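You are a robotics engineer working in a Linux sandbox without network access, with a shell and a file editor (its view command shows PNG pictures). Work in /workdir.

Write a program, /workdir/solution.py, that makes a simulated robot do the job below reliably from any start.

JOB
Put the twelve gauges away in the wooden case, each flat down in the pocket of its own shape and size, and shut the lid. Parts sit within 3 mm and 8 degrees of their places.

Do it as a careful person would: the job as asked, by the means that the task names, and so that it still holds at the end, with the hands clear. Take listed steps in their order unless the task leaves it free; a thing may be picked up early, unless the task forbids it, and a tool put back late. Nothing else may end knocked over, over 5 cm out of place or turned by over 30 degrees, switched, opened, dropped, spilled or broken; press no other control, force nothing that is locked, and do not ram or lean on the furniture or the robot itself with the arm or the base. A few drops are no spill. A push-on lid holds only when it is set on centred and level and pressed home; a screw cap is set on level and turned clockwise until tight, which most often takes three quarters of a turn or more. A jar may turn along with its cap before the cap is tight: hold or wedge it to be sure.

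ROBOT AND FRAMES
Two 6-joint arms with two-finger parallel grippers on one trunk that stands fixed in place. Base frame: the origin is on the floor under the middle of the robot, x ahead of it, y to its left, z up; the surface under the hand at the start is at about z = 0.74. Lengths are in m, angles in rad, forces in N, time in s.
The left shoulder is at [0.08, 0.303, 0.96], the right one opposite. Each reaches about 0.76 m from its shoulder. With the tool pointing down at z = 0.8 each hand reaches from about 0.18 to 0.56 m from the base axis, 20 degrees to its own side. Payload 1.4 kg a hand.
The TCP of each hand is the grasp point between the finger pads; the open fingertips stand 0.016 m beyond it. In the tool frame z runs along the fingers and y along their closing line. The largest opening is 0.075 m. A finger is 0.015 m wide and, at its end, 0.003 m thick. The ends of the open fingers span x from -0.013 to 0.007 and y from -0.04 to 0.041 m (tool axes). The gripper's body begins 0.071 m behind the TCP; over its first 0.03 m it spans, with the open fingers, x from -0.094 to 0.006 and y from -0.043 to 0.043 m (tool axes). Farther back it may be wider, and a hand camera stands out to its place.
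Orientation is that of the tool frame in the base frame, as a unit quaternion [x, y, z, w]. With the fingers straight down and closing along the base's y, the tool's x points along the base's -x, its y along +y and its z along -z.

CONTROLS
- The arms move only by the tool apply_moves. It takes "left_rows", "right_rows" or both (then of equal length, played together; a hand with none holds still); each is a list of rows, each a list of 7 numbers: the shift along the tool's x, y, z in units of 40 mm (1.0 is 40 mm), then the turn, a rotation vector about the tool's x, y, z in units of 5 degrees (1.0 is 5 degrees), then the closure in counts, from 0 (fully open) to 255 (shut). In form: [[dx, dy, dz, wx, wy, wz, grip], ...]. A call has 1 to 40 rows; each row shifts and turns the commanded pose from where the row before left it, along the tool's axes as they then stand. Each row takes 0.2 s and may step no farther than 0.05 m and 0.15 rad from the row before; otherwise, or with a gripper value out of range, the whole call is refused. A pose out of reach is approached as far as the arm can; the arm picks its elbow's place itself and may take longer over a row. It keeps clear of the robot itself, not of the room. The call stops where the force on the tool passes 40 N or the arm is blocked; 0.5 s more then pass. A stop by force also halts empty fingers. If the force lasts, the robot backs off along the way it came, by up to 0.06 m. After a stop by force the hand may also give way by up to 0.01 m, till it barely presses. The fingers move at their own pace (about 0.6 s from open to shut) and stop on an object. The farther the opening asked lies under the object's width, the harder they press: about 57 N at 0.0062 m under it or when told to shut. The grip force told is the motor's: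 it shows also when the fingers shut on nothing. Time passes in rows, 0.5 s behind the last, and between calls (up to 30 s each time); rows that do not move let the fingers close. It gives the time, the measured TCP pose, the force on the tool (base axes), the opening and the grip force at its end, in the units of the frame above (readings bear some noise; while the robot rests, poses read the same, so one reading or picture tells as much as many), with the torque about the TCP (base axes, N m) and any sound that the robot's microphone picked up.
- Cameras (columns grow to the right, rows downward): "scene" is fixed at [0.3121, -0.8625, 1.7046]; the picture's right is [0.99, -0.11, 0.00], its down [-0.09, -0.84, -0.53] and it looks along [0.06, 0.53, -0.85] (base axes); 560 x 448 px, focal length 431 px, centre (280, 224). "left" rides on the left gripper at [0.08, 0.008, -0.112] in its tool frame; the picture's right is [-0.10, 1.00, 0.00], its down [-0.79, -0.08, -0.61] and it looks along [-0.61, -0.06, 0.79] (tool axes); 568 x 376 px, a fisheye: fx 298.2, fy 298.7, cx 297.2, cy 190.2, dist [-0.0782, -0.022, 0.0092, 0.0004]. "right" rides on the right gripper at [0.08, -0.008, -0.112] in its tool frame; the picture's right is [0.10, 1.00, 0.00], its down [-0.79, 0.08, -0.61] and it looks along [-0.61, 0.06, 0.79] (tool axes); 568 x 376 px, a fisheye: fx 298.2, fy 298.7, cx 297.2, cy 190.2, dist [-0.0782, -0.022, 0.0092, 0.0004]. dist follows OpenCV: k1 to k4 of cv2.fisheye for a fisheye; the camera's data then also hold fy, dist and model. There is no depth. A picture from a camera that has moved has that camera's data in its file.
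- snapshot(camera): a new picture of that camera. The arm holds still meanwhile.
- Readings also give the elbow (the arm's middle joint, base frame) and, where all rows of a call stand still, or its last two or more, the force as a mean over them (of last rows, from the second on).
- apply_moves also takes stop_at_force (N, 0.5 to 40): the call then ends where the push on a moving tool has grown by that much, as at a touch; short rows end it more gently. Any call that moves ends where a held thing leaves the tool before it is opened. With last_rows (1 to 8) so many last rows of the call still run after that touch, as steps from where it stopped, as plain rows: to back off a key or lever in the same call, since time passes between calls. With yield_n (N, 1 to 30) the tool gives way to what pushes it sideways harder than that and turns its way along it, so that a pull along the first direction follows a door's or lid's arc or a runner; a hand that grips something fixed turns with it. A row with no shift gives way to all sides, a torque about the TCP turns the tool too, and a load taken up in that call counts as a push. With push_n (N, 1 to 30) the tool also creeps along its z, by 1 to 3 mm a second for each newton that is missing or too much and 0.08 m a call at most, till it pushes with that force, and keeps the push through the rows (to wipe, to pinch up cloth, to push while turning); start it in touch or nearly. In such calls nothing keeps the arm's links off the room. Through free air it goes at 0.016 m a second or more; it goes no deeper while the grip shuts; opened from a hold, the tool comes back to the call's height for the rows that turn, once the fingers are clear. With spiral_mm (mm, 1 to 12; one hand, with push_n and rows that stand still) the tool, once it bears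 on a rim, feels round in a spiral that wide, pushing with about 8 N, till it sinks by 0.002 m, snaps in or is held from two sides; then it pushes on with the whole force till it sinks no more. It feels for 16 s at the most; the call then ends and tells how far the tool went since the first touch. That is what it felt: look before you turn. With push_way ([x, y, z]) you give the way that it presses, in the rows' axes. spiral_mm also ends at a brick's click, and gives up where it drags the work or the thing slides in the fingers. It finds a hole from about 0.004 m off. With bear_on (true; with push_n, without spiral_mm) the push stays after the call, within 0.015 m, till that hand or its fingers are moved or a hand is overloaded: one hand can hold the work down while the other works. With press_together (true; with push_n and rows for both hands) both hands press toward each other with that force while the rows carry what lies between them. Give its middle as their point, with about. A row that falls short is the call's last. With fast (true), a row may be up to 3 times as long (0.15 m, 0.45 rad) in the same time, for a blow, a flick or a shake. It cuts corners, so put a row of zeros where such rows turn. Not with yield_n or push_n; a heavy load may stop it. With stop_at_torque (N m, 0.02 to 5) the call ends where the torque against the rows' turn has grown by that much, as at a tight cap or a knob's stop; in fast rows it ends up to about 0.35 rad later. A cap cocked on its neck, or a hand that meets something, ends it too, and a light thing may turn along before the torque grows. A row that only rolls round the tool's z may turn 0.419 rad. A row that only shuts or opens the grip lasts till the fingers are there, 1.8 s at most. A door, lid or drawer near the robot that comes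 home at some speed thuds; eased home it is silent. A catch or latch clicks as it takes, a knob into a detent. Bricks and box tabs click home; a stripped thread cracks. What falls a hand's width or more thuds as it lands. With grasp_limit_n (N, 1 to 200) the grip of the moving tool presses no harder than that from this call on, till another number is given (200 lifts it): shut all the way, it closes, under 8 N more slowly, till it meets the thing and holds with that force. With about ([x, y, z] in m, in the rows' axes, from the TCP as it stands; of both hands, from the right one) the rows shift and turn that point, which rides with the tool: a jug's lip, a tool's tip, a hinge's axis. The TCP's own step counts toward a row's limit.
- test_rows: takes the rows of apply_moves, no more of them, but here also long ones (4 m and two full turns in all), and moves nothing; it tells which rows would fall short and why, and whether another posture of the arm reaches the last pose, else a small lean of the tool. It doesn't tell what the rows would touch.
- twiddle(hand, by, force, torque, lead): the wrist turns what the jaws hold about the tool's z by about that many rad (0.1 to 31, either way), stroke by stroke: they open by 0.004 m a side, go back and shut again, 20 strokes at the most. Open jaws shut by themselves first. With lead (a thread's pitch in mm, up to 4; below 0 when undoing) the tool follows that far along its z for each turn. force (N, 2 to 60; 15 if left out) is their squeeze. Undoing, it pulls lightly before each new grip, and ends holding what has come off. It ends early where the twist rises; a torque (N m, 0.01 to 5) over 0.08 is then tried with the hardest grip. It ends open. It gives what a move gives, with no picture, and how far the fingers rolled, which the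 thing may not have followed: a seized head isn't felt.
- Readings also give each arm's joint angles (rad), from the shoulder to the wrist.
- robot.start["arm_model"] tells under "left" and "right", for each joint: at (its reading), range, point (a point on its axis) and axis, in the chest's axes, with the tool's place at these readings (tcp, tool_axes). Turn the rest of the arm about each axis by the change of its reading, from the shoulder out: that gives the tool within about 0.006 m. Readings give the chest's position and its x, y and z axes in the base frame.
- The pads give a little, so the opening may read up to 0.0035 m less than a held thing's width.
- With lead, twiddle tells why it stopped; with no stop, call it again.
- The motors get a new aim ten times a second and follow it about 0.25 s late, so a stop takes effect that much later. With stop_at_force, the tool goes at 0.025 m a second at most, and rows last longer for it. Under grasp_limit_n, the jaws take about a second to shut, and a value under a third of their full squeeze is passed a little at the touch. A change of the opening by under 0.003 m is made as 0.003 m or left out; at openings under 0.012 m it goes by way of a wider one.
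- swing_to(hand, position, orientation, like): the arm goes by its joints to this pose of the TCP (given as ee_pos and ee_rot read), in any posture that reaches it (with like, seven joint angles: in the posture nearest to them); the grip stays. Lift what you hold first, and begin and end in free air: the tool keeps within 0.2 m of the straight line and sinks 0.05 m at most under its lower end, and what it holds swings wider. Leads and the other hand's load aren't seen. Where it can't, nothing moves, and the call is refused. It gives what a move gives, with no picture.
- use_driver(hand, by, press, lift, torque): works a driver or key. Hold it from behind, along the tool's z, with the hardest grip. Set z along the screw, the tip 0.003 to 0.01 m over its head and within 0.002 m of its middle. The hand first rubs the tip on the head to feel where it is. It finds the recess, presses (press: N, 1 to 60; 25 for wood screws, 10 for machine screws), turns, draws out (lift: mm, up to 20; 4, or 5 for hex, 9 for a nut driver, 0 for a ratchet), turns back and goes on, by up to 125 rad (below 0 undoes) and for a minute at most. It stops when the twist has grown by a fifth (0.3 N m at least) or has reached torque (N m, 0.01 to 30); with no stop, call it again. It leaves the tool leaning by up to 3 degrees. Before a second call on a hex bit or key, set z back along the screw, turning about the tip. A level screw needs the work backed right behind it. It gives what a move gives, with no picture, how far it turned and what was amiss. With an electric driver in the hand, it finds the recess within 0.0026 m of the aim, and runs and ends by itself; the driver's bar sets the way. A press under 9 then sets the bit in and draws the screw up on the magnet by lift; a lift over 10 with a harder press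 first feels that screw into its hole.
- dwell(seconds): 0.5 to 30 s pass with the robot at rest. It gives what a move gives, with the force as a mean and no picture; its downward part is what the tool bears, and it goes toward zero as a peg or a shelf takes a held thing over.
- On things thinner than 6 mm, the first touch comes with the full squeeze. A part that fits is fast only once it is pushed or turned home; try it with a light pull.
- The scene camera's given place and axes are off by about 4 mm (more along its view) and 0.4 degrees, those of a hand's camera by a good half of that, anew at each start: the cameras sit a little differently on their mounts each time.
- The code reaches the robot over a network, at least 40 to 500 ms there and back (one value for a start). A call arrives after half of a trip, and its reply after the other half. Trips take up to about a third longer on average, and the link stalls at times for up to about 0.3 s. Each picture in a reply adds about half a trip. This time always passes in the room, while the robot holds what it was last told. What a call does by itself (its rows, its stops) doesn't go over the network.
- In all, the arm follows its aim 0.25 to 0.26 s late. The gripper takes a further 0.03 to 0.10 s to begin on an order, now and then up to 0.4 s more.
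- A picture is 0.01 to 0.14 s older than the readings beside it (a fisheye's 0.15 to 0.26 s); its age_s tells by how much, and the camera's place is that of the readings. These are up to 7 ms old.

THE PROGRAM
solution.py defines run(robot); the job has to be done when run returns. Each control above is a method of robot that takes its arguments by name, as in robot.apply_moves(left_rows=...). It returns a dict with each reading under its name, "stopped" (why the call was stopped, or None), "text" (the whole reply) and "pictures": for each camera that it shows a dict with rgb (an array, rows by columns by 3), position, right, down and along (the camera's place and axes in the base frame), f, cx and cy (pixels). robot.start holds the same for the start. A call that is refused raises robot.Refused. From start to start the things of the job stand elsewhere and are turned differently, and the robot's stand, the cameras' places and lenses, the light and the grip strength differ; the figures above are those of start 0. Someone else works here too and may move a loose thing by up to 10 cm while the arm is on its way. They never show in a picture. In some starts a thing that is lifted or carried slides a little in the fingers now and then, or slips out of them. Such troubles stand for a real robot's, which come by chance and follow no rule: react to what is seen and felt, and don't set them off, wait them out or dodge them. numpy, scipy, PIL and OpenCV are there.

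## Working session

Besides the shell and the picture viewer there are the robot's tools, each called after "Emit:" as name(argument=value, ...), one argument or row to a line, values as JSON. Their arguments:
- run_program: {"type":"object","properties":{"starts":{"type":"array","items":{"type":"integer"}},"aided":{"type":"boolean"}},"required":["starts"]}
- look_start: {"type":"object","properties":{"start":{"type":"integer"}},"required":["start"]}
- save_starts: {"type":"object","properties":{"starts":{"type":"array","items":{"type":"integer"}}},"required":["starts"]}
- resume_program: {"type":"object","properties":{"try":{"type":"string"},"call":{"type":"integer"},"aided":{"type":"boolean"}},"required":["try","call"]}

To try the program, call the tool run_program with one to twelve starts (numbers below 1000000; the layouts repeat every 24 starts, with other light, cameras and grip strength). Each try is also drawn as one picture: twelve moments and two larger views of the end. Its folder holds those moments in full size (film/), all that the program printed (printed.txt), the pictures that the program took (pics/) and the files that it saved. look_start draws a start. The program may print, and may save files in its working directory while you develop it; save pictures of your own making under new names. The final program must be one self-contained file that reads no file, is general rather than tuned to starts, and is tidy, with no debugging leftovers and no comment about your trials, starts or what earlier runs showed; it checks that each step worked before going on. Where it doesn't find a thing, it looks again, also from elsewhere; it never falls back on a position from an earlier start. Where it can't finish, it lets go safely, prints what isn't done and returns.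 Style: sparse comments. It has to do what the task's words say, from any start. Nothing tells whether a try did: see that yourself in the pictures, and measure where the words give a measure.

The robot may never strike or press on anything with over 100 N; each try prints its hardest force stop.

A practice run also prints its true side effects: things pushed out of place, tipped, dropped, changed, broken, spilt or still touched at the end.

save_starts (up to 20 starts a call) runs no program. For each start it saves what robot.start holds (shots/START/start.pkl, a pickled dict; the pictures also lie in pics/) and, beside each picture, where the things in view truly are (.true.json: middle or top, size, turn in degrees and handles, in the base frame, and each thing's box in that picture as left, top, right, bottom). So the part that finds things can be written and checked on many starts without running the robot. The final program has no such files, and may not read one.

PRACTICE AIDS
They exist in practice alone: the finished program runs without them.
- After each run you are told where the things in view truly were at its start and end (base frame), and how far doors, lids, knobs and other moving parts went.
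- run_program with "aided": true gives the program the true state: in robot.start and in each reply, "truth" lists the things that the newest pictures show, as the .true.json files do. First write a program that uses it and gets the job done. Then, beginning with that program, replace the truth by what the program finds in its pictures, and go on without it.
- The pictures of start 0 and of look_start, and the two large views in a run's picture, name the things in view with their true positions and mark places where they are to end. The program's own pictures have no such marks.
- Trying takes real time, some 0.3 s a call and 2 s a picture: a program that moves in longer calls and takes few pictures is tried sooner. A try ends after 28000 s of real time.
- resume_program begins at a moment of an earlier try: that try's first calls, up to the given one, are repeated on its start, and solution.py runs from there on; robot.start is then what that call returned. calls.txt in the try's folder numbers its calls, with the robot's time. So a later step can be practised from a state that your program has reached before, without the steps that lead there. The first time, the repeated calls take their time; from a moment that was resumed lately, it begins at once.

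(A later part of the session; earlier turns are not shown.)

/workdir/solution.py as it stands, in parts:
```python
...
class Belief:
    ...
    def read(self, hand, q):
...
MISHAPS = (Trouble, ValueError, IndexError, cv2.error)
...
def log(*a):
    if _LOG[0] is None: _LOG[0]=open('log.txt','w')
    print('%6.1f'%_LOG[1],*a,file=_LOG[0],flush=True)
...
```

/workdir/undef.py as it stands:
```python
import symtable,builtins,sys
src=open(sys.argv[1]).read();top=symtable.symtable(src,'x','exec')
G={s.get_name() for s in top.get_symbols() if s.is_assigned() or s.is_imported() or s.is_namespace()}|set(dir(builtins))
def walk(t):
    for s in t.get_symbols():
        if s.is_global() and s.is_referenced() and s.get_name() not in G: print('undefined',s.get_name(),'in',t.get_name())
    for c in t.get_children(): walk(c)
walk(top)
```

Emit:
run_program(
  starts=[267,291,275,277,278,302,280,286,310,287,283,285],
  aided=true,
)

```text
start 267: the program ran to its end; ended at 1346 s after 574 calls; force stops 0; side effects: none; picture: runs/029_start267/film.png
truly, at the start (base frame, m): gauge case middle [0.352, -0.049, 0.756], turned -89.0 degrees; long gauge block middle [0.59, 0.149, 0.752], turned 25.0 degrees; medium gauge block middle [0.37, -0.3, 0.752], turned 118.0 degrees; short gauge block middle [0.404, 0.297, 0.752], turned -103.0 degrees; vee block middle [0.232, -0.315, 0.754], turned -23.0 degrees; large ring gauge middle [0.307, -0.45, 0.752], turned 23.0 degrees; medium ring gauge middle [0.245, 0.419, 0.752], turned -122.0 degrees; small ring gauge middle [0.405, -0.392, 0.752], turned 177.0 degrees; hexagon gauge middle [0.255, 0.233, 0.752], turned -79.0 degrees; angle gauge middle [0.533, -0.154, 0.752], turned -163.0 degrees;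 large master sphere middle [0.401, 0.207, 0.761], turned 21.0 degrees; medium master sphere middle [0.521, 0.08, 0.757], turned 104.0 degrees; small master sphere middle [0.522, 0.15, 0.754], turned 57.0 degrees; gauge case lid middle [0.523, -0.047, 0.863], turned to 112.0 degrees (shut 0.0, open 112.0); sphere rest middle [0.48, 0.266, 0.746], turned -90.0 degrees
truly, at the end (base frame, m): gauge case middle [0.352, -0.049, 0.756], turned -89.0 degrees; long gauge block middle [0.283, 0.059, 0.772], turned 91.0 degrees; medium gauge block middle [0.284, -0.027, 0.772], turned -89.0 degrees; short gauge block middle [0.285, -0.095, 0.772], turned -89.0 degrees; vee block middle [0.29, -0.165, 0.774], turned 92.0 degrees; large ring gauge middle [0.345, 0.063, 0.772], turned 177.0 degrees; medium ring gauge middle [0.347, -0.022, 0.772], turned 94.0 degrees; small ring gauge middle [0.348, -0.095, 0.772], turned -108.0 degrees; hexagon gauge middle [0.354, -0.164, 0.772], turned 150.0 degrees; angle gauge middle [0.42, -0.163, 0.772], turned -90.0 degrees; large master sphere middle [0.42, 0.064, 0.78], turned -84.0 degrees; medium master sphere middle [0.421, -0.013, 0.778], turned -14.0 degrees; small master sphere middle [0.422, -0.084, 0.776], turned -168.0 degrees; sphere rest middle [0.48, 0.266, 0.746], turned -90.0 degrees; gauge case lid middle [0.352, -0.049, 0.798], turned to -0.0 degrees (shut 0.0, open 112.0)
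truly, parts that move: gauge case lid turns from 0 (shut) to 112 (open) degrees: 112 at the start, -0 to 112 on the way, -0 at the end
Trying again: something holds the hand up
All twelve gauges are in their pockets and the lid is shut.

start 291: the program ran to its end; ended at 1345 s after 533 calls; force stops 0; side effects: none; picture: runs/029_start291/film.png
truly, at the start (base frame, m): gauge case middle [0.352, -0.049, 0.756], turned -89.0 degrees; long gauge block middle [0.59, 0.149, 0.752], turned 25.0 degrees; medium gauge block middle [0.37, -0.3, 0.752], turned 118.0 degrees; short gauge block middle [0.404, 0.297, 0.752], turned -103.0 degrees; vee block middle [0.232, -0.315, 0.754], turned -23.0 degrees; large ring gauge middle [0.307, -0.45, 0.752], turned 23.0 degrees; medium ring gauge middle [0.245, 0.419, 0.752], turned -122.0 degrees; small ring gauge middle [0.405, -0.392, 0.752], turned 177.0 degrees; hexagon gauge middle [0.255, 0.233, 0.752], turned -79.0 degrees; angle gauge middle [0.533, -0.154, 0.752], turned -163.0 degrees; large master sphere middle [0.401, 0.207, 0.761], turned 21.0 degrees; medium master sphere middle [0.521, 0.08, 0.757], turned 104.0 degrees; small master sphere middle [0.522, 0.15, 0.754], turned 57.0 degrees; sphere rest middle [0.48, 0.266, 0.746], turned -90.0 degrees; gauge case lid middle [0.523, -0.047, 0.863], turned to 112.0 degrees (shut 0.0, open 112.0)
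truly, at the end (base frame, m): gauge case middle [0.352, -0.049, 0.756], turned -89.0 degrees; long gauge block middle [0.283, 0.059, 0.772], turned -89.0 degrees; medium gauge block middle [0.284, -0.027, 0.772], turned -89.0 degrees; short gauge block middle [0.284, -0.094, 0.772], turned -89.0 degrees; vee block middle [0.289, -0.166, 0.774], turned 91.0 degrees; large ring gauge middle [0.346, 0.064, 0.772], turned -171.0 degrees; medium ring gauge middle [0.347, -0.022, 0.772], turned 88.0 degrees; small ring gauge middle [0.348, -0.094, 0.772], turned -108.0 degrees; hexagon gauge middle [0.354, -0.164, 0.772], turned 151.0 degrees; angle gauge middle [0.42, -0.164, 0.772], turned -89.0 degrees; large master sphere middle [0.419, 0.065, 0.78], turned -83.0 degrees; medium master sphere middle [0.42, -0.011, 0.778], turned -45.0 degrees; small master sphere middle [0.421, -0.085, 0.776], turned -51.0 degrees; sphere rest middle [0.48, 0.266, 0.746], turned -90.0 degrees; gauge case lid middle [0.352, -0.049, 0.798], turned to -0.0 degrees (shut 0.0, open 112.0)
truly, parts that move: gauge case lid turns from 0 (shut) to 112 (open) degrees: 112 at the start, -0 to 112 on the way, -0 at the end
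All twelve gauges are in their pockets and the lid is shut.

start 275: the program ran to its end; ended at 1054 s after 432 calls; force stops 0; side effects: none; picture: runs/029_start275/film.png
truly, at the start (base frame, m): gauge case middle [0.381, -0.102, 0.756], turned -83.0 degrees; long gauge block middle [0.289, 0.244, 0.752], turned 114.0 degrees; medium gauge block middle [0.348, -0.336, 0.752], turned 51.0 degrees; short gauge block middle [0.408, 0.12, 0.752], turned -175.0 degrees; vee block middle [0.404, -0.443, 0.754], turned 32.0 degrees; large ring gauge middle [0.672, -0.369, 0.752], turned -88.0 degrees; medium ring gauge middle [0.416, 0.233, 0.752], turned 53.0 degrees; small ring gauge middle [0.582, -0.152, 0.752], turned 16.0 degrees; hexagon gauge middle [0.636, 0.286, 0.752], turned 178.0 degrees; angle gauge middle [0.274, -0.393, 0.752], turned -93.0 degrees; large master sphere middle [0.294, 0.128, 0.761], turned -74.0 degrees; medium master sphere middle [0.616, 0.034, 0.757], turned -153.0 degrees; small master sphere middle [0.476, 0.338, 0.754], turned -72.0 degrees; gauge case lid middle [0.551, -0.082, 0.863], turned to 112.0 degrees (shut 0.0, open 112.0); sphere rest middle [0.53, 0.216, 0.746], turned -90.0 degrees
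truly, at the end (base frame, m): gauge case middle [0.381, -0.101, 0.756], turned -83.0 degrees; long gauge block middle [0.301, -0.002, 0.772], turned 97.0 degrees; medium gauge block middle [0.31, -0.087, 0.772], turned 97.0 degrees; short gauge block middle [0.318, -0.154, 0.772], turned 97.0 degrees; vee block middle [0.331, -0.224, 0.774], turned 97.0 degrees; large ring gauge middle [0.363, 0.009, 0.772], turned -37.0 degrees; medium ring gauge middle [0.373, -0.077, 0.772], turned -75.0 degrees; small ring gauge middle [0.381, -0.148, 0.772], turned 161.0 degrees; hexagon gauge middle [0.395, -0.217, 0.772], turned 97.0 degrees; angle gauge middle [0.46, -0.209, 0.772], turned -83.0 degrees; large master sphere middle [0.434, 0.019, 0.78], turned -142.0 degrees; medium master sphere middle [0.443, -0.057, 0.778], turned 114.0 degrees; small master sphere middle [0.453, -0.13, 0.776], turned 113.0 degrees; gauge case lid middle [0.38, -0.102, 0.798], turned to -0.0 degrees (shut 0.0, open 112.0); sphere rest middle [0.53, 0.216, 0.746], turned -90.0 degrees
truly, parts that move: gauge case lid turns from 0 (shut) to 112 (open) degrees: 112 at the start, -0 to 112 on the way, -0 at the end
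All twelve gauges are in their pockets and the lid is shut.

start 277: the program ran to its end; ended at 1210 s after 505 calls; force stops 0; side effects: none; picture: runs/029_start277/film.png
truly, at the start (base frame, m): gauge case middle [0.427, 0.014, 0.756], turned -88.0 degrees; long gauge block middle [0.321, 0.366, 0.752], turned 24.0 degrees; medium gauge block middle [0.602, -0.141, 0.752], turned 162.0 degrees; short gauge block middle [0.362, 0.25, 0.752], turned -127.0 degrees; vee block middle [0.481, -0.291, 0.754], turned 176.0 degrees; large ring gauge middle [0.689, -0.173, 0.752], turned -140.0 degrees; medium ring gauge middle [0.643, 0.277, 0.752], turned 83.0 degrees; small ring gauge middle [0.372, -0.403, 0.752], turned 164.0 degrees; hexagon gauge middle [0.466, 0.334, 0.752], turned -161.0 degrees; angle gauge middle [0.55, -0.337, 0.752], turned -27.0 degrees; large master sphere middle [0.458, 0.261, 0.761], turned 179.0 degrees; medium master sphere middle [0.29, 0.289, 0.757], turned -84.0 degrees; small master sphere middle [0.334, 0.441, 0.754], turned 138.0 degrees; sphere rest middle [0.53, 0.316, 0.746], turned -90.0 degrees; gauge case lid middle [0.598, 0.018, 0.863], turned to 112.0 degrees (shut 0.0, open 112.0)
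truly, at the end (base frame, m): gauge case middle [0.419, 0.014, 0.756], turned -79.0 degrees; long gauge block middle [0.331, 0.106, 0.772], turned -79.0 degrees; medium gauge block middle [0.349, 0.022, 0.772], turned -79.0 degrees; short gauge block middle [0.362, -0.044, 0.772], turned -79.0 degrees; vee block middle [0.379, -0.112, 0.774], turned 101.0 degrees; large ring gauge middle [0.393, 0.123, 0.772], turned -98.0 degrees; medium ring gauge middle [0.41, 0.039, 0.772], turned -160.0 degrees; small ring gauge middle [0.424, -0.032, 0.772], turned -80.0 degrees; hexagon gauge middle [0.442, -0.1, 0.772], turned -139.0 degrees; angle gauge middle [0.507, -0.087, 0.772], turned -79.0 degrees; large master sphere middle [0.463, 0.137, 0.78], turned 56.0 degrees; medium master sphere middle [0.479, 0.064, 0.778], turned 168.0 degrees; small master sphere middle [0.492, -0.007, 0.776], turned -30.0 degrees; sphere rest middle [0.53, 0.316, 0.746], turned -90.0 degrees
truly, parts that move: gauge case lid turns from 0 (shut) to 112 (open) degrees: 112 at the start, -0 to 112 on the way, -0 at the end
All twelve gauges are in their pockets and the lid is shut.

start 278: the program ran to its end; ended at 1489 s after 674 calls; force stops 0; side effects: none; picture: runs/029_start278/film.png
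truly, at the start (base frame, m): gauge case middle [0.485, -0.11, 0.756], turned -171.0 degrees; long gauge block middle [0.302, 0.36, 0.752], turned 29.0 degrees; medium gauge block middle [0.295, -0.298, 0.752], turned -143.0 degrees; short gauge block middle [0.173, 0.191, 0.752], turned -158.0 degrees; vee block middle [0.205, -0.249, 0.754], turned 162.0 degrees; large ring gauge middle [0.249, -0.463, 0.752], turned 81.0 degrees; medium ring gauge middle [0.341, 0.276, 0.752], turned 177.0 degrees; small ring gauge middle [0.3, -0.378, 0.752], turned -28.0 degrees; hexagon gauge middle [0.246, 0.277, 0.752], turned 44.0 degrees; angle gauge middle [0.372, -0.29, 0.752], turned 34.0 degrees; large master sphere middle [0.44, 0.402, 0.761], turned 91.0 degrees; medium master sphere middle [0.23, 0.116, 0.757], turned -77.0 degrees; small master sphere middle [0.49, 0.096, 0.754], turned 82.0 degrees; sphere rest middle [0.43, 0.266, 0.746], turned -90.0 degrees; gauge case lid middle [0.512, -0.279, 0.863], turned to 112.0 degrees (shut 0.0, open 112.0)
truly, at the end (base frame, m): gauge case middle [0.502, -0.11, 0.756], turned -173.0 degrees; long gauge block middle [0.601, -0.029, 0.772], turned -173.0 degrees; medium gauge block middle [0.515, -0.04, 0.772], turned 7.0 degrees; short gauge block middle [0.449, -0.048, 0.772], turned -173.0 degrees; vee block middle [0.379, -0.061, 0.774], turned -173.0 degrees; large ring gauge middle [0.612, -0.092, 0.772], turned -145.0 degrees; medium ring gauge middle [0.528, -0.103, 0.772], turned -177.0 degrees; small ring gauge middle [0.456, -0.111, 0.772], turned 85.0 degrees; hexagon gauge middle [0.387, -0.124, 0.772], turned 67.0 degrees; angle gauge middle [0.395, -0.19, 0.772], turned -173.0 degrees; large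 master sphere middle [0.621, -0.164, 0.78], turned -38.0 degrees; medium master sphere middle [0.546, -0.174, 0.778], turned -10.0 degrees; small master sphere middle [0.474, -0.183, 0.776], turned 111.0 degrees; sphere rest middle [0.43, 0.266, 0.746], turned -90.0 degrees; gauge case lid middle [0.502, -0.11, 0.798], turned to -0.0 degrees (shut 0.0, open 112.0)
truly, parts that move: gauge case lid turns from 0 (shut) to 112 (open) degrees: 112 at the start, -0 to 112 on the way, -0 at the end
Trying again: the case has to make more room
Trying again: stopped in row 6 (right hand): the held thing left the tool; the commanded pose is now the measured one
Trying again: stopped in row 5 (right hand): the held thing left the tool; the commanded pose is now the measured one
All twelve gauges are in their pockets and the lid is shut.

start 302: the program ran to its end; ended at 1435 s after 659 calls; force stops 0; side effects: none; picture: runs/029_start302/film.png
truly, at the start (base frame, m): gauge case middle [0.485, -0.11, 0.756], turned -171.0 degrees; long gauge block middle [0.302, 0.36, 0.752], turned 29.0 degrees; medium gauge block middle [0.295, -0.298, 0.752], turned -143.0 degrees; short gauge block middle [0.173, 0.191, 0.752], turned -158.0 degrees; vee block middle [0.205, -0.249, 0.754], turned 162.0 degrees; large ring gauge middle [0.249, -0.463, 0.752], turned 81.0 degrees; medium ring gauge middle [0.341, 0.276, 0.752], turned 177.0 degrees; small ring gauge middle [0.3, -0.378, 0.752], turned -28.0 degrees; hexagon gauge middle [0.246, 0.277, 0.752], turned 44.0 degrees; angle gauge middle [0.372, -0.29, 0.752], turned 34.0 degrees; large master sphere middle [0.44, 0.402, 0.761], turned 91.0 degrees; medium master sphere middle [0.23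, 0.116, 0.757], turned -77.0 degrees; small master sphere middle [0.49, 0.096, 0.754], turned 82.0 degrees; gauge case lid middle [0.512, -0.279, 0.863], turned to 112.0 degrees (shut 0.0, open 112.0); sphere rest middle [0.43, 0.266, 0.746], turned -90.0 degrees
truly, at the end (base frame, m): gauge case middle [0.501, -0.11, 0.756], turned -173.0 degrees; long gauge block middle [0.6, -0.029, 0.772], turned 7.0 degrees; medium gauge block middle [0.514, -0.039, 0.772], turned 7.0 degrees; short gauge block middle [0.448, -0.048, 0.772], turned -173.0 degrees; vee block middle [0.378, -0.06, 0.774], turned -173.0 degrees; large ring gauge middle [0.612, -0.091, 0.772], turned -151.0 degrees; medium ring gauge middle [0.526, -0.102, 0.772], turned -176.0 degrees; small ring gauge middle [0.455, -0.11, 0.772], turned 84.0 degrees; hexagon gauge middle [0.386, -0.124, 0.772], turned 7.0 degrees; angle gauge middle [0.394, -0.189, 0.772], turned -173.0 degrees; large master sphere middle [0.621, -0.164, 0.78], turned -25.0 degrees; medium master sphere middle [0.544, -0.174, 0.778], turned -11.0 degrees; small master sphere middle [0.473, -0.182, 0.776], turned 111.0 degrees; sphere rest middle [0.43, 0.266, 0.746], turned -90.0 degrees; gauge case lid middle [0.501, -0.109, 0.798], turned to -0.0 degrees (shut 0.0, open 112.0)
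truly, parts that move: gauge case lid turns from 0 (shut) to 112 (open) degrees: 112 at the start, -0 to 112 on the way, -0 at the end
Trying again: the case has to make more room
All twelve gauges are in their pockets and the lid is shut.

start 280: the program ran to its end; ended at 1160 s after 480 calls; force stops 0; side effects: none; picture: runs/029_start280/film.png
truly, at the start (base frame, m): gauge case middle [0.465, -0.148, 0.756], turned -92.0 degrees; long gauge block middle [0.416, 0.057, 0.752], turned -168.0 degrees; medium gauge block middle [0.362, -0.448, 0.752], turned -26.0 degrees; short gauge block middle [0.332, 0.102, 0.752], turned -113.0 degrees; vee block middle [0.548, -0.57, 0.754], turned 105.0 degrees; large ring gauge middle [0.639, -0.328, 0.752], turned 20.0 degrees; medium ring gauge middle [0.37, 0.286, 0.752], turned -67.0 degrees; small ring gauge middle [0.441, -0.439, 0.752], turned -173.0 degrees; hexagon gauge middle [0.513, 0.126, 0.752], turned -71.0 degrees; angle gauge middle [0.391, -0.605, 0.752], turned 2.0 degrees; large master sphere middle [0.674, 0.23, 0.761], turned -143.0 degrees; medium master sphere middle [0.426, 0.142, 0.757], turned 92.0 degrees; small master sphere middle [0.47, 0.269, 0.754], turned -133.0 degrees; sphere rest middle [0.58, 0.166, 0.746], turned -90.0 degrees
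truly, at the end (base frame, m): gauge case middle [0.449, -0.138, 0.756], turned -99.0 degrees; long gauge block middle [0.399, -0.021, 0.772], turned 81.0 degrees; medium gauge block middle [0.385, -0.106, 0.772], turned 81.0 degrees; short gauge block middle [0.375, -0.171, 0.772], turned 81.0 degrees; vee block middle [0.368, -0.243, 0.774], turned 81.0 degrees; large ring gauge middle [0.462, -0.026, 0.772], turned -94.0 degrees; medium ring gauge middle [0.448, -0.111, 0.772], turned -45.0 degrees; small ring gauge middle [0.437, -0.183, 0.772], turned -76.0 degrees; hexagon gauge middle [0.432, -0.253, 0.772], turned -99.0 degrees; angle gauge middle [0.496, -0.263, 0.772], turned -99.0 degrees; large master sphere middle [0.535, -0.039, 0.78], turned 178.0 degrees; medium master sphere middle [0.521, -0.114, 0.778], turned 164.0 degrees; small master sphere middle [0.51, -0.183, 0.776], turned -157.0 degrees; gauge case lid middle [0.449, -0.138, 0.798], turned to -0.0 degrees (shut 0.0, open 112.0)
truly, parts that move: gauge case lid turns from 0 (shut) to 112 (open) degrees: 112 at the start, -0 to 112 on the way, -0 at the end
All twelve gauges are in their pockets and the lid is shut.

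start 286: the program ran to its end; ended at 1437 s after 576 calls; force stops 0; side effects: none; picture: runs/029_start286/film.png
truly, at the start (base frame, m): gauge case middle [0.419, -0.117, 0.756], turned -90.0 degrees; long gauge block middle [0.246, 0.057, 0.752], turned -23.0 degrees; medium gauge block middle [0.619, -0.219, 0.752], turned 92.0 degrees; short gauge block middle [0.652, -0.019, 0.752], turned 93.0 degrees; vee block middle [0.31, -0.454, 0.754], turned 73.0 degrees; large ring gauge middle [0.251, -0.339, 0.752], turned 137.0 degrees; medium ring gauge middle [0.229, 0.209, 0.752], turned -107.0 degrees; small ring gauge middle [0.27, -0.526, 0.752], turned -34.0 degrees; hexagon gauge middle [0.338, 0.345, 0.752], turned -96.0 degrees; angle gauge middle [0.252, -0.244, 0.752], turned -132.0 degrees; large master sphere middle [0.316, 0.254, 0.761], turned 150.0 degrees; medium master sphere middle [0.353, 0.168, 0.757], turned -112.0 degrees; small master sphere middle [0.401, 0.237, 0.754], turned -114.0 degrees; sphere rest middle [0.48, 0.216, 0.746], turned -90.0 degrees; gauge case lid middle [0.59, -0.117, 0.863], turned to 112.0 degrees (shut 0.0, open 112.0)
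truly, at the end (base frame, m): gauge case middle [0.436, -0.128, 0.756], turned -96.0 degrees; long gauge block middle [0.38, -0.013, 0.772], turned -97.0 degrees; medium gauge block middle [0.37, -0.098, 0.772], turned 83.0 degrees; short gauge block middle [0.363, -0.165, 0.772], turned 84.0 degrees; vee block middle [0.359, -0.236, 0.774], turned 84.0 degrees; large ring gauge middle [0.444, -0.016, 0.772], turned -77.0 degrees; medium ring gauge middle [0.433, -0.101, 0.772], turned 17.0 degrees; small ring gauge middle [0.426, -0.173, 0.772], turned 65.0 degrees; hexagon gauge middle [0.423, -0.243, 0.772], turned -157.0 degrees; angle gauge middle [0.489, -0.25, 0.772], turned -97.0 degrees; large master sphere middle [0.516, -0.024, 0.78], turned 124.0 degrees; medium master sphere middle [0.507, -0.1, 0.778], turned -42.0 degrees; small master sphere middle [0.498, -0.17, 0.776], turned -86.0 degrees; gauge case lid middle [0.435, -0.127, 0.798], turned to -0.0 degrees (shut 0.0, open 112.0); sphere rest middle [0.48, 0.216, 0.746], turned -90.0 degrees
truly, parts that move: gauge case lid turns from 0 (shut) to 112 (open) degrees: 112 at the start, -0 to 112 on the way, -0 at the end
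Trying again: the medium ring gauge is not where it was
All twelve gauges are in their pockets and the lid is shut.

start 310: the program ran to its end; ended at 1478 s after 670 calls; force stops 0; side effects: none; picture: runs/029_start310/film.png
truly, at the start (base frame, m): gauge case middle [0.419, -0.117, 0.756], turned -90.0 degrees; long gauge block middle [0.246, 0.057, 0.752], turned -23.0 degrees; medium gauge block middle [0.619, -0.219, 0.752], turned 92.0 degrees; short gauge block middle [0.652, -0.019, 0.752], turned 93.0 degrees; vee block middle [0.31, -0.454, 0.754], turned 73.0 degrees; large ring gauge middle [0.251, -0.339, 0.752], turned 137.0 degrees; medium ring gauge middle [0.229, 0.209, 0.752], turned -107.0 degrees; small ring gauge middle [0.27, -0.526, 0.752], turned -34.0 degrees; hexagon gauge middle [0.338, 0.345, 0.752], turned -96.0 degrees; angle gauge middle [0.252, -0.244, 0.752], turned -132.0 degrees; large master sphere middle [0.316, 0.254, 0.761], turned 150.0 degrees; medium master sphere middle [0.353, 0.168, 0.757], turned -112.0 degrees; small master sphere middle [0.401, 0.237, 0.754], turned -114.0 degrees; sphere rest middle [0.48, 0.216, 0.746], turned -90.0 degrees; gauge case lid middle [0.59, -0.117, 0.863], turned to 112.0 degrees (shut 0.0, open 112.0)
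truly, at the end (base frame, m): gauge case middle [0.404, -0.112, 0.756], turned -85.0 degrees; long gauge block middle [0.326, -0.012, 0.772], turned -84.0 degrees; medium gauge block middle [0.333, -0.097, 0.772], turned 95.0 degrees; short gauge block middle [0.34, -0.164, 0.772], turned 95.0 degrees; vee block middle [0.35, -0.233, 0.774], turned 95.0 degrees; large ring gauge middle [0.388, -0.001, 0.772], turned -97.0 degrees; medium ring gauge middle [0.396, -0.087, 0.772], turned -26.0 degrees; small ring gauge middle [0.403, -0.159, 0.772], turned 76.0 degrees; hexagon gauge middle [0.415, -0.228, 0.772], turned -25.0 degrees; angle gauge middle [0.48, -0.221, 0.772], turned -85.0 degrees; large master sphere middle [0.461, 0.005, 0.78], turned 35.0 degrees; medium master sphere middle [0.467, -0.069, 0.778], turned 118.0 degrees; small master sphere middle [0.475, -0.143, 0.776], turned -57.0 degrees; gauge case lid middle [0.403, -0.112, 0.798], turned to -0.0 degrees (shut 0.0, open 112.0); sphere rest middle [0.48, 0.216, 0.746], turned -90.0 degrees
truly, parts that move: gauge case lid turns from 0 (shut) to 112 (open) degrees: 112 at the start, -0 to 112 on the way, -0 at the end
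Trying again: something holds the hand up
All twelve gauges are in their pockets and the lid is shut.

start 287: the program ran to its end; ended at 1125 s after 467 calls; force stops 0; side effects: none; picture: runs/029_start287/film.png
truly, at the start (base frame, m): gauge case middle [0.455, -0.088, 0.756], turned -89.0 degrees; long gauge block middle [0.627, 0.39, 0.752], turned 13.0 degrees; medium gauge block middle [0.737, -0.168, 0.752], turned 10.0 degrees; short gauge block middle [0.334, 0.168, 0.752], turned 44.0 degrees; vee block middle [0.46, -0.393, 0.754], turned 77.0 degrees; large ring gauge middle [0.625, -0.41, 0.752], turned 137.0 degrees; medium ring gauge middle [0.434, 0.277, 0.752], turned 117.0 degrees; small ring gauge middle [0.407, -0.545, 0.752], turned 49.0 degrees; hexagon gauge middle [0.391, 0.406, 0.752], turned -152.0 degrees; angle gauge middle [0.356, -0.4, 0.752], turned 69.0 degrees; large master sphere middle [0.532, 0.195, 0.773], turned 154.0 degrees; medium master sphere middle [0.719, 0.113, 0.757], turned 117.0 degrees; small master sphere middle [0.553, 0.369, 0.754], turned 140.0 degrees; sphere rest middle [0.541, 0.209, 0.746], turned -106.0 degrees
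truly, at the end (base frame, m): gauge case middle [0.455, -0.089, 0.756], turned -88.0 degrees; long gauge block middle [0.382, 0.016, 0.772], turned -87.0 degrees; medium gauge block middle [0.386, -0.07, 0.772], turned 92.0 degrees; short gauge block middle [0.389, -0.137, 0.772], turned -88.0 degrees; vee block middle [0.395, -0.208, 0.774], turned 92.0 degrees; large ring gauge middle [0.445, 0.022, 0.772], turned -176.0 degrees; medium ring gauge middle [0.449, -0.064, 0.772], turned 164.0 degrees; small ring gauge middle [0.451, -0.136, 0.772], turned 96.0 degrees; hexagon gauge middle [0.459, -0.205, 0.772], turned 92.0 degrees; angle gauge middle [0.525, -0.202, 0.772], turned -88.0 degrees; large master sphere middle [0.519, 0.026, 0.78], turned 20.0 degrees; medium master sphere middle [0.521, -0.05, 0.778], turned 101.0 degrees; small master sphere middle [0.524, -0.123, 0.776], turned -152.0 degrees; sphere rest middle [0.541, 0.209, 0.746], turned -106.0 degrees; gauge case lid middle [0.454, -0.089, 0.798], turned to -0.0 degrees (shut 0.0, open 112.0)
truly, parts that move: gauge case lid turns from 0 (shut) to 112 (open) degrees: 112 at the start, -0 to 112 on the way, -0 at the end
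All twelve gauges are in their pockets and the lid is shut.

start 283: the program ran to its end; ended at 1215 s after 516 calls; force stops 0; side effects: none; picture: runs/029_start283/film.png
truly, at the start (base frame, m): gauge case middle [0.638, -0.335, 0.756], turned 96.0 degrees; long gauge block middle [0.335, 0.094, 0.752], turned -91.0 degrees; medium gauge block middle [0.532, -0.611, 0.752], turned 103.0 degrees; short gauge block middle [0.397, 0.056, 0.752], turned -38.0 degrees; vee block middle [0.363, -0.26, 0.754], turned 36.0 degrees; large ring gauge middle [0.455, -0.461, 0.752], turned -83.0 degrees; medium ring gauge middle [0.46, -0.051, 0.752], turned -76.0 degrees; small ring gauge middle [0.37, -0.694, 0.752], turned -89.0 degrees; hexagon gauge middle [0.352, -0.13, 0.752], turned -128.0 degrees; angle gauge middle [0.393, -0.587, 0.752], turned -142.0 degrees; large master sphere middle [0.533, 0.143, 0.761], turned 13.0 degrees; medium master sphere middle [0.713, 0.049, 0.757], turned 134.0 degrees; small master sphere middle [0.436, 0.145, 0.754], turned -115.0 degrees; gauge case lid middle [0.468, -0.353, 0.863], turned to 112.0 degrees (shut 0.0, open 112.0); display unit middle [0.467, 0.562, 0.762], turned -94.0 degrees; test ball middle [0.541, 0.562, 0.764], turned -90.0 degrees
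truly, at the end (base frame, m): gauge case middle [0.638, -0.335, 0.756], turned 96.0 degrees; long gauge block middle [0.717, -0.436, 0.772], turned -84.0 degrees; medium gauge block middle [0.708, -0.351, 0.772], turned 95.0 degrees; short gauge block middle [0.701, -0.283, 0.772], turned -84.0 degrees; vee block middle [0.69, -0.214, 0.774], turned 96.0 degrees; large ring gauge middle [0.655, -0.447, 0.772], turned -3.0 degrees; medium ring gauge middle [0.646, -0.36, 0.772], turned -131.0 degrees; small ring gauge middle [0.639, -0.289, 0.772], turned -55.0 degrees; hexagon gauge middle [0.627, -0.22, 0.772], turned -24.0 degrees; angle gauge middle [0.561, -0.226, 0.772], turned 96.0 degrees; large master sphere middle [0.583, -0.454, 0.78], turned 51.0 degrees; medium master sphere middle [0.573, -0.378, 0.778], turned 132.0 degrees; small master sphere middle [0.567, -0.307, 0.776], turned -71.0 degrees; gauge case lid middle [0.639, -0.335, 0.798], turned to -0.0 degrees (shut 0.0, open 112.0)
truly, parts that move: gauge case lid turns from 0 (shut) to 112 (open) degrees: 112 at the start, -0 to 112 on the way, -0 at the end
Trying again: the medium gauge block is not to be seen
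Trying again: stopped in row 7 (right hand): the held thing left the tool; the commanded pose is now the measured one
All twelve gauges are in their pockets and the lid is shut.

start 285: the program ran to its end; ended at 1458 s after 674 calls; force stops 0; side effects: none; picture: runs/029_start285/film.png
truly, at the start (base frame, m): gauge case middle [0.634, -0.007, 0.756], turned 175.0 degrees; long gauge block middle [0.393, 0.223, 0.752], turned 4.0 degrees; medium gauge block middle [0.53, -0.173, 0.752], turned 145.0 degrees; short gauge block middle [0.393, 0.291, 0.752], turned 15.0 degrees; vee block middle [0.456, -0.346, 0.754], turned -52.0 degrees; large ring gauge middle [0.605, -0.339, 0.752], turned -177.0 degrees; medium ring gauge middle [0.547, 0.431, 0.752], turned -99.0 degrees; small ring gauge middle [0.329, -0.271, 0.752], turned -161.0 degrees; hexagon gauge middle [0.337, 0.362, 0.752], turned -177.0 degrees; angle gauge middle [0.332, -0.154, 0.752], turned -23.0 degrees; large master sphere middle [0.48, 0.315, 0.761], turned 97.0 degrees; medium master sphere middle [0.473, 0.392, 0.757], turned -25.0 degrees; small master sphere middle [0.334, 0.155, 0.754], turned -37.0 degrees; sphere rest middle [0.58, 0.266, 0.746], turned -90.0 degrees; gauge case lid middle [0.618, -0.177, 0.863], turned to 112.0 degrees (shut 0.0, open 112.0)
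truly, at the end (base frame, m): gauge case middle [0.622, -0.008, 0.756], turned 173.0 degrees; long gauge block middle [0.737, 0.047, 0.772], turned -7.0 degrees; medium gauge block middle [0.652, 0.058, 0.772], turned 173.0 degrees; short gauge block middle [0.586, 0.066, 0.772], turned -7.0 degrees; vee block middle [0.515, 0.07, 0.774], turned 173.0 degrees; large ring gauge middle [0.733, -0.017, 0.772], turned -148.0 degrees; medium ring gauge middle [0.647, -0.005, 0.772], turned -153.0 degrees; small ring gauge middle [0.577, 0.004, 0.772], turned 176.0 degrees; hexagon gauge middle [0.506, 0.007, 0.772], turned -127.0 degrees; angle gauge middle [0.498, -0.058, 0.772], turned 173.0 degrees; large master sphere middle [0.724, -0.089, 0.78], turned 49.0 degrees; medium master sphere middle [0.649, -0.078, 0.778], turned -130.0 degrees; small master sphere middle [0.578, -0.071, 0.776], turned -58.0 degrees
truly, parts that move: gauge case lid turns from 0 (shut) to 112 (open) degrees: 112 at the start, -0 to 112 on the way, -0 at the end
All twelve gauges are in their pockets and the lid is shut.
```

```bash
cd /workdir && for r in runs/029_start*; do echo "$r $(grep -a '== lid\|== slide\|thud' $r/log.txt | sed 's/.*== lid//; s/.*== slide.*/S/; s/.*thud.*/THUD/' | sed 's/\].*/]/; s/  */ /g' | tr '\n' '|')"; done
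```

```text
runs/029_start267  left [112. 45.5]| left [ 46.6 112. ]| left [112. 45.8]| right [45.7 0. ]|
runs/029_start275  left [111.9 45.5]| left [ 45.8 112. ]| left [112. 45.8]| right [46. 0.]|
runs/029_start277 S|S| left [111.9 45.8]| left [44.2 0. ]|
runs/029_start278  right [111.8 45.5]| right [ 45.2 112. ]|S| right [112. 45.5]| right [ 45.2 112. ]| right [112. 45.8]| left [45.7 0. ]|
runs/029_start280 S| right [111.8 45.5]| right [ 47.4 112. ]| right [111.3 0. ]|
runs/029_start283  right [111.7 45.5]| right [ 46.4 112. ]| right [111.2 45.5]| right [45.9 0. ]|THUD|
runs/029_start285  right [112. 45.5]| right [ 45.5 112. ]|S|S|S|S| left [112. 45.8]| left [45.3 10.1]|THUD|
runs/029_start286 S| right [111.7 45.5]| right [ 45.1 112. ]|S| right [112. 45.8]| right [47.9 0. ]|
runs/029_start287 S| left [112. 45.5]| left [ 45.4 112. ]|S| right [111.9 0. ]|
runs/029_start291  left [111.8 45.5]| left [ 45.9 112. ]| left [112. 45.8]| right [46. 0.]|
runs/029_start302  right [112. 45.5]| right [ 45.3 112. ]|S| right [112. 45.5]| right [ 45.4 112. ]| right [112. 45.8]| left [46.7 0. ]|
runs/029_start310 S|S| left [112. 45.5]| left [ 45.4 112. ]|S|S|S| left [112. 45.8]| left [46.3 0. ]|
```

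```bash
cd /workdir && python3 final.py; python3 undef.py solution.py; wc -l solution.py; cp solution.py solution_030.py; grep -n "print(\|open(\|import " solution.py
```

```text
UNDEFINED trouble in attempt
unused {'TO_FELT', 'run'}
2706 lines; long: []
undefined trouble in attempt
2705 solution.py
3:import contextlib
4:import copy
5:import functools
6:import itertools
7:from dataclasses import dataclass
9:import cv2
10:import numpy as np
11:from scipy.optimize import least_squares, linear_sum_assignment
12:from scipy.sparse.csgraph import dijkstra
13:from scipy.spatial.transform import Rotation
2628:                print("Trying again:", trouble)
2701:        print("Giving up:", trouble)
2705:    print("Not done: " + "; ".join(undone) if undone else "All twelve gauges are in their pockets and the lid is shut.")
```

```bash
cd /workdir && sed -n 2590,2705p solution.py
```

```text
    def crowded_costs(self, gauge, case):
        """How hard it is for each arm to fill a pocket once the others are full."""
        solids = self.scene.solids(GAUGES, case)
        solids += [Solid(case @ other.seat, other.box, other.round) for other in GAUGES if other is not gauge]
        return np.array([min(pocket_costs(arm, gauge, case, solids, 2).min(), 12) for arm in self.hands.arms])

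    def urgency(self, gauge):
        case, solids = self.scene.case, self.scene.solids(self.scene.unseated)
        now = np.array([min(pocket_costs(arm, gauge, case, solids, 2).min(), 12) for arm in self.hands.arms])
        later = self.crowded_costs(gauge, case)
        return 3 * later.min() - 2.5 * now.min() + np.sum(later - now)

    def recover(self):
        """Get back to empty hands that are clear of everything."""
        scene, hands, gauge = self.scene, self.hands, self.scene.held
        if gauge and hands.arm.opening < 0.015:
            scene.held = None
            scene.lose(gauge, hands.arm.pose[:3, 3])
        if not scene.held:
            hands.back_off()
            return
        with contextlib.suppress(Trouble):
            hands.arm.slide(up(0.015) @ hands.arm.pose)
        start, spot = np.full((2, grasps(gauge)[1].shape[1]), np.inf), None
        if hands.kind is not None:
            start[hands.arms.index(hands.arm), hands.kind] = 0
            spot = self.route(gauge, start, scene.case, scene.solids(), stopover=True)[3]
        if spot is None:
            hands.unload(self.spots(gauge, scene.case))
        else:
            hands.set_down(spot)

    def attempt(self, step, tries):
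        """Repeat a step until it goes through, tidying up after each mishap."""
        for _ in range(tries):
            try:
                return step()
            except MISHAPS:
                print("Trying again:", trouble)
                for _ in range(4):
                    try:
                        self.recover()
                        break
                    except MISHAPS:
                        continue
                if self.scene.held:
                    raise

    def stow(self, gauges):
        scene = self.scene
        for _ in range(40 * (scene.lid_angle > 1.4)):
            if not set(scene.lying).issuperset(scene.unseated):
                self.hands.search()
            due = [gauge for gauge in dict.fromkeys([*gauges, *scene.fallen]) if gauge in scene.lying]
            if not self.transfer(due, scene.case):
                return

    def slide_home(self):
        self.hands.search()
        self.clear_the_way(np.eye(4), GAUGES)
        for _ in range(6):
            if not self.near_home():
                self.slider.stroke(self.home)

    def fill(self):
        """Fill the far pockets while the case is drawn near, and the others once it is back in its place."""
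        self.attempt(self.prepare, 12)
        if not self.near_home():
            far = [gauge for gauge in self.order if self.crowded_costs(gauge, self.home).min() > HARD - 1]
            self.attempt(lambda: self.stow(far), 12)
            self.attempt(self.slide_home, 5)
        self.attempt(lambda: self.stow(self.order), 20)

    def work(self):
        """The lid goes all the way down early only if a gauge behind it cannot be had otherwise."""
        scene = self.scene
        self.begin()
        for self.lowest_lid in (LID_AJAR, LID_AJAR, 0.0, 0.0):
            if scene.unseated:
                self.fill()
                scene.covered[:] *= 0.4
        if not any(scene.level(gauge.middle(pose)) > TABLE for gauge, pose in scene.fallen.items()):
            self.attempt(lambda: self.lid.swing(0.0, 0.04), 5)
            self.attempt(lambda: self.lid.swing(0.0, 0.04, may_fall=True), 5)
        self.attempt(self.hands.park, 3)

    def give_up(self):
        """Lower what is still held onto whatever is under it, and take the hand away."""
        scene, arm = self.scene, self.hands.arm
        if scene.held:
            place = scene.belief.pose("gauge")[:3, 3]
            with contextlib.suppress(Trouble):
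                arm.slide(up(scene.level(place) - place[2]) @ arm.pose, 0.1)
            self.hands.let_go()
            self.hands.park()

    def left_undone(self):
        scene = self.scene
        undone = [f"the {gauge.name} is not in its pocket" for gauge in scene.unseated]
        if scene.lid_angle > 0.04:
            undone.append("the lid is not shut")
        if not self.near_home():
            undone.append("the case is not back in its place")
        return undone


def run(robot):
    job = Job(robot)
    try:
        job.work()
    except (*MISHAPS, robot.Refused) as trouble:
        print("Giving up:", trouble)
        with contextlib.suppress(*MISHAPS, robot.Refused):
            job.give_up()
    undone = job.left_undone()
    print("Not done: " + "; ".join(undone) if undone else "All twelve gauges are in their pockets and the lid is shut.")
```

```bash
cd /workdir && cat final.py && grep -n "as trouble\|trouble)" src/*.py
```

```text
"""writes the clean solution.py"""
import re,ast,build
s=build.text()
s=re.sub(r'(?m)^ +log\(.*\)\n','',s.replace("""                    except MISHAPS as trouble:
                        log('TROUBLE', where(trouble))
""","""                    except MISHAPS:
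                        continue
""").replace("""            except MISHAPS as trouble:
                log(""","""            except MISHAPS:
                log("""))
for a,b in (('*how, cost))','*how))'),('kind, spot, cost = min(','kind, spot = min(')):
    assert s.count(a)==1;s=s.replace(a,b)
print('unused',build.check(s));tree=ast.parse(s)
attrs={n.attr for n in ast.walk(tree) if isinstance(n,ast.Attribute) and isinstance(n.ctx,ast.Load)}
for c in ast.walk(tree):
    if isinstance(c,ast.ClassDef):
        for f in c.body:
            if isinstance(f,ast.FunctionDef) and f.name not in attrs and not f.name.startswith('__'): print('unused method',c.name,f.name)
    if isinstance(c,ast.Attribute) and isinstance(c.ctx,ast.Store) and c.attr not in attrs: print('unused attr',c.attr)
    if isinstance(c,ast.FunctionDef):
        st={n.id for n in ast.walk(c) if isinstance(n,ast.Name) and isinstance(n.ctx,ast.Store)}|{a.arg for a in c.args.args};ld={n.id for n in ast.walk(c) if isinstance(n,ast.Name) and isinstance(n.ctx,ast.Load)}
        if st-ld-{'_','self'}: print('unused local',c.name,st-ld-{'_','self'})
L=s.split('\n');print(len(L),'lines; long:',[(i+1,len(l)) for i,l in enumerate(L) if len(l)>120])
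open('solution.py','w').write(s)
src/i_job.py:261:            except MISHAPS as trouble:
src/i_job.py:262:                log('TROUBLE', where(trouble))
src/i_job.py:263:                print("Trying again:", trouble)
src/i_job.py:268:                    except MISHAPS as trouble:
src/i_job.py:269:                        log('TROUBLE', where(trouble))
src/i_job.py:336:    except (*MISHAPS, robot.Refused) as trouble:
src/i_job.py:337:        print("Giving up:", trouble)
```

```bash
cd /workdir && python3 - <<'E'
s=open('final.py').read()
old='''""").replace("""            except MISHAPS as trouble:
                log(""","""            except MISHAPS:
                log("""))'''
assert s.count(old)==1
open('final.py','w').write(s.replace(old,'"""))'))
E
python3 final.py; python3 undef.py solution.py; cp solution.py solution_030.py; sed -n 2620,2640p solution.py; grep -n "log(\|truth\|where(trouble\|open(" solution.py; python3 -c "import solution; print('imports ok')"; grep -c '#' solution.py; grep -n '#' solution.py | head -40
```

```text
unused {'TO_FELT', 'run'}
2706 lines; long: []
            hands.set_down(spot)

    def attempt(self, step, tries):
        """Repeat a step until it goes through, tidying up after each mishap."""
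        for _ in range(tries):
            try:
                return step()
            except MISHAPS as trouble:
                print("Trying again:", trouble)
                for _ in range(4):
                    try:
                        self.recover()
                        break
                    except MISHAPS:
                        continue
                if self.scene.held:
                    raise

    def stow(self, gauges):
        scene = self.scene
        for _ in range(40 * (scene.lid_angle > 1.4)):
imports ok
24
22:# ---------------------------------------------------------------- frames
114:# ---------------------------------------------------------------- the things
205:# ---------------------------------------------------------------- kinematics
267:# ---------------------------------------------------------------- clearance
279:# x, distance from the pad, z, radius
355:        # The robot guards its own body by the joints' readings, not by their true angles.
372:# ---------------------------------------------------------------- estimation
374:# Mean and spread, in mrad, of the terms by which a joint's true angle differs from its reading.
381:# Mean and spread of the shift and tilt by which an arm's base stands off its nominal place.
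419:            # The tool's place reads true in one posture, so there the base makes up for the joints' offsets.
518:# ---------------------------------------------------------------- pictures
521:# z, back edge and thickness of a finger at its sections
616:# ---------------------------------------------------------------- edge models
617:# A row holds a piece's middle, half its span, the colour step from its left to its right (zero: any) and a weight.
753:# ---------------------------------------------------------------- fitting
878:# ---------------------------------------------------------------- recognising gauges
1038:# ---------------------------------------------------------------- what is where
1429:# ---------------------------------------------------------------- moving an arm
1675:# ---------------------------------------------------------------- handling gauges
1686:    # Tilt and bank in degrees; millimetres by which the grasp is shallower than usual, off the middle, and lower.
2105:# ---------------------------------------------------------------- the lid
2222:# ---------------------------------------------------------------- sliding the case
2369:# ---------------------------------------------------------------- the job
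2375:# A fit on a useless picture can end in a numerical error, and is then tried again like any other step.
```

```bash
cd /workdir && grep -n "TO_FELT" solution.py; md5sum solution.py solution_030.py
```

```text
619:ANY, TO_LIGHT, TO_FELT = np.array([[0, 0, 0], [0.4, 0.4, 0.4], [1, -0.7, 0]])
672:    [loop(pocket_outline(gauge), INSERT, 0.008, TO_FELT) for gauge in GAUGES]
673:    + [loop(polygon(gauge.bore - 0.0027, 14)[::-1] + gauge.pocket, INSERT, 0.008, TO_FELT)
dceb13748ab4653078ae07471ad171dc  solution.py
dceb13748ab4653078ae07471ad171dc  solution_030.py
```

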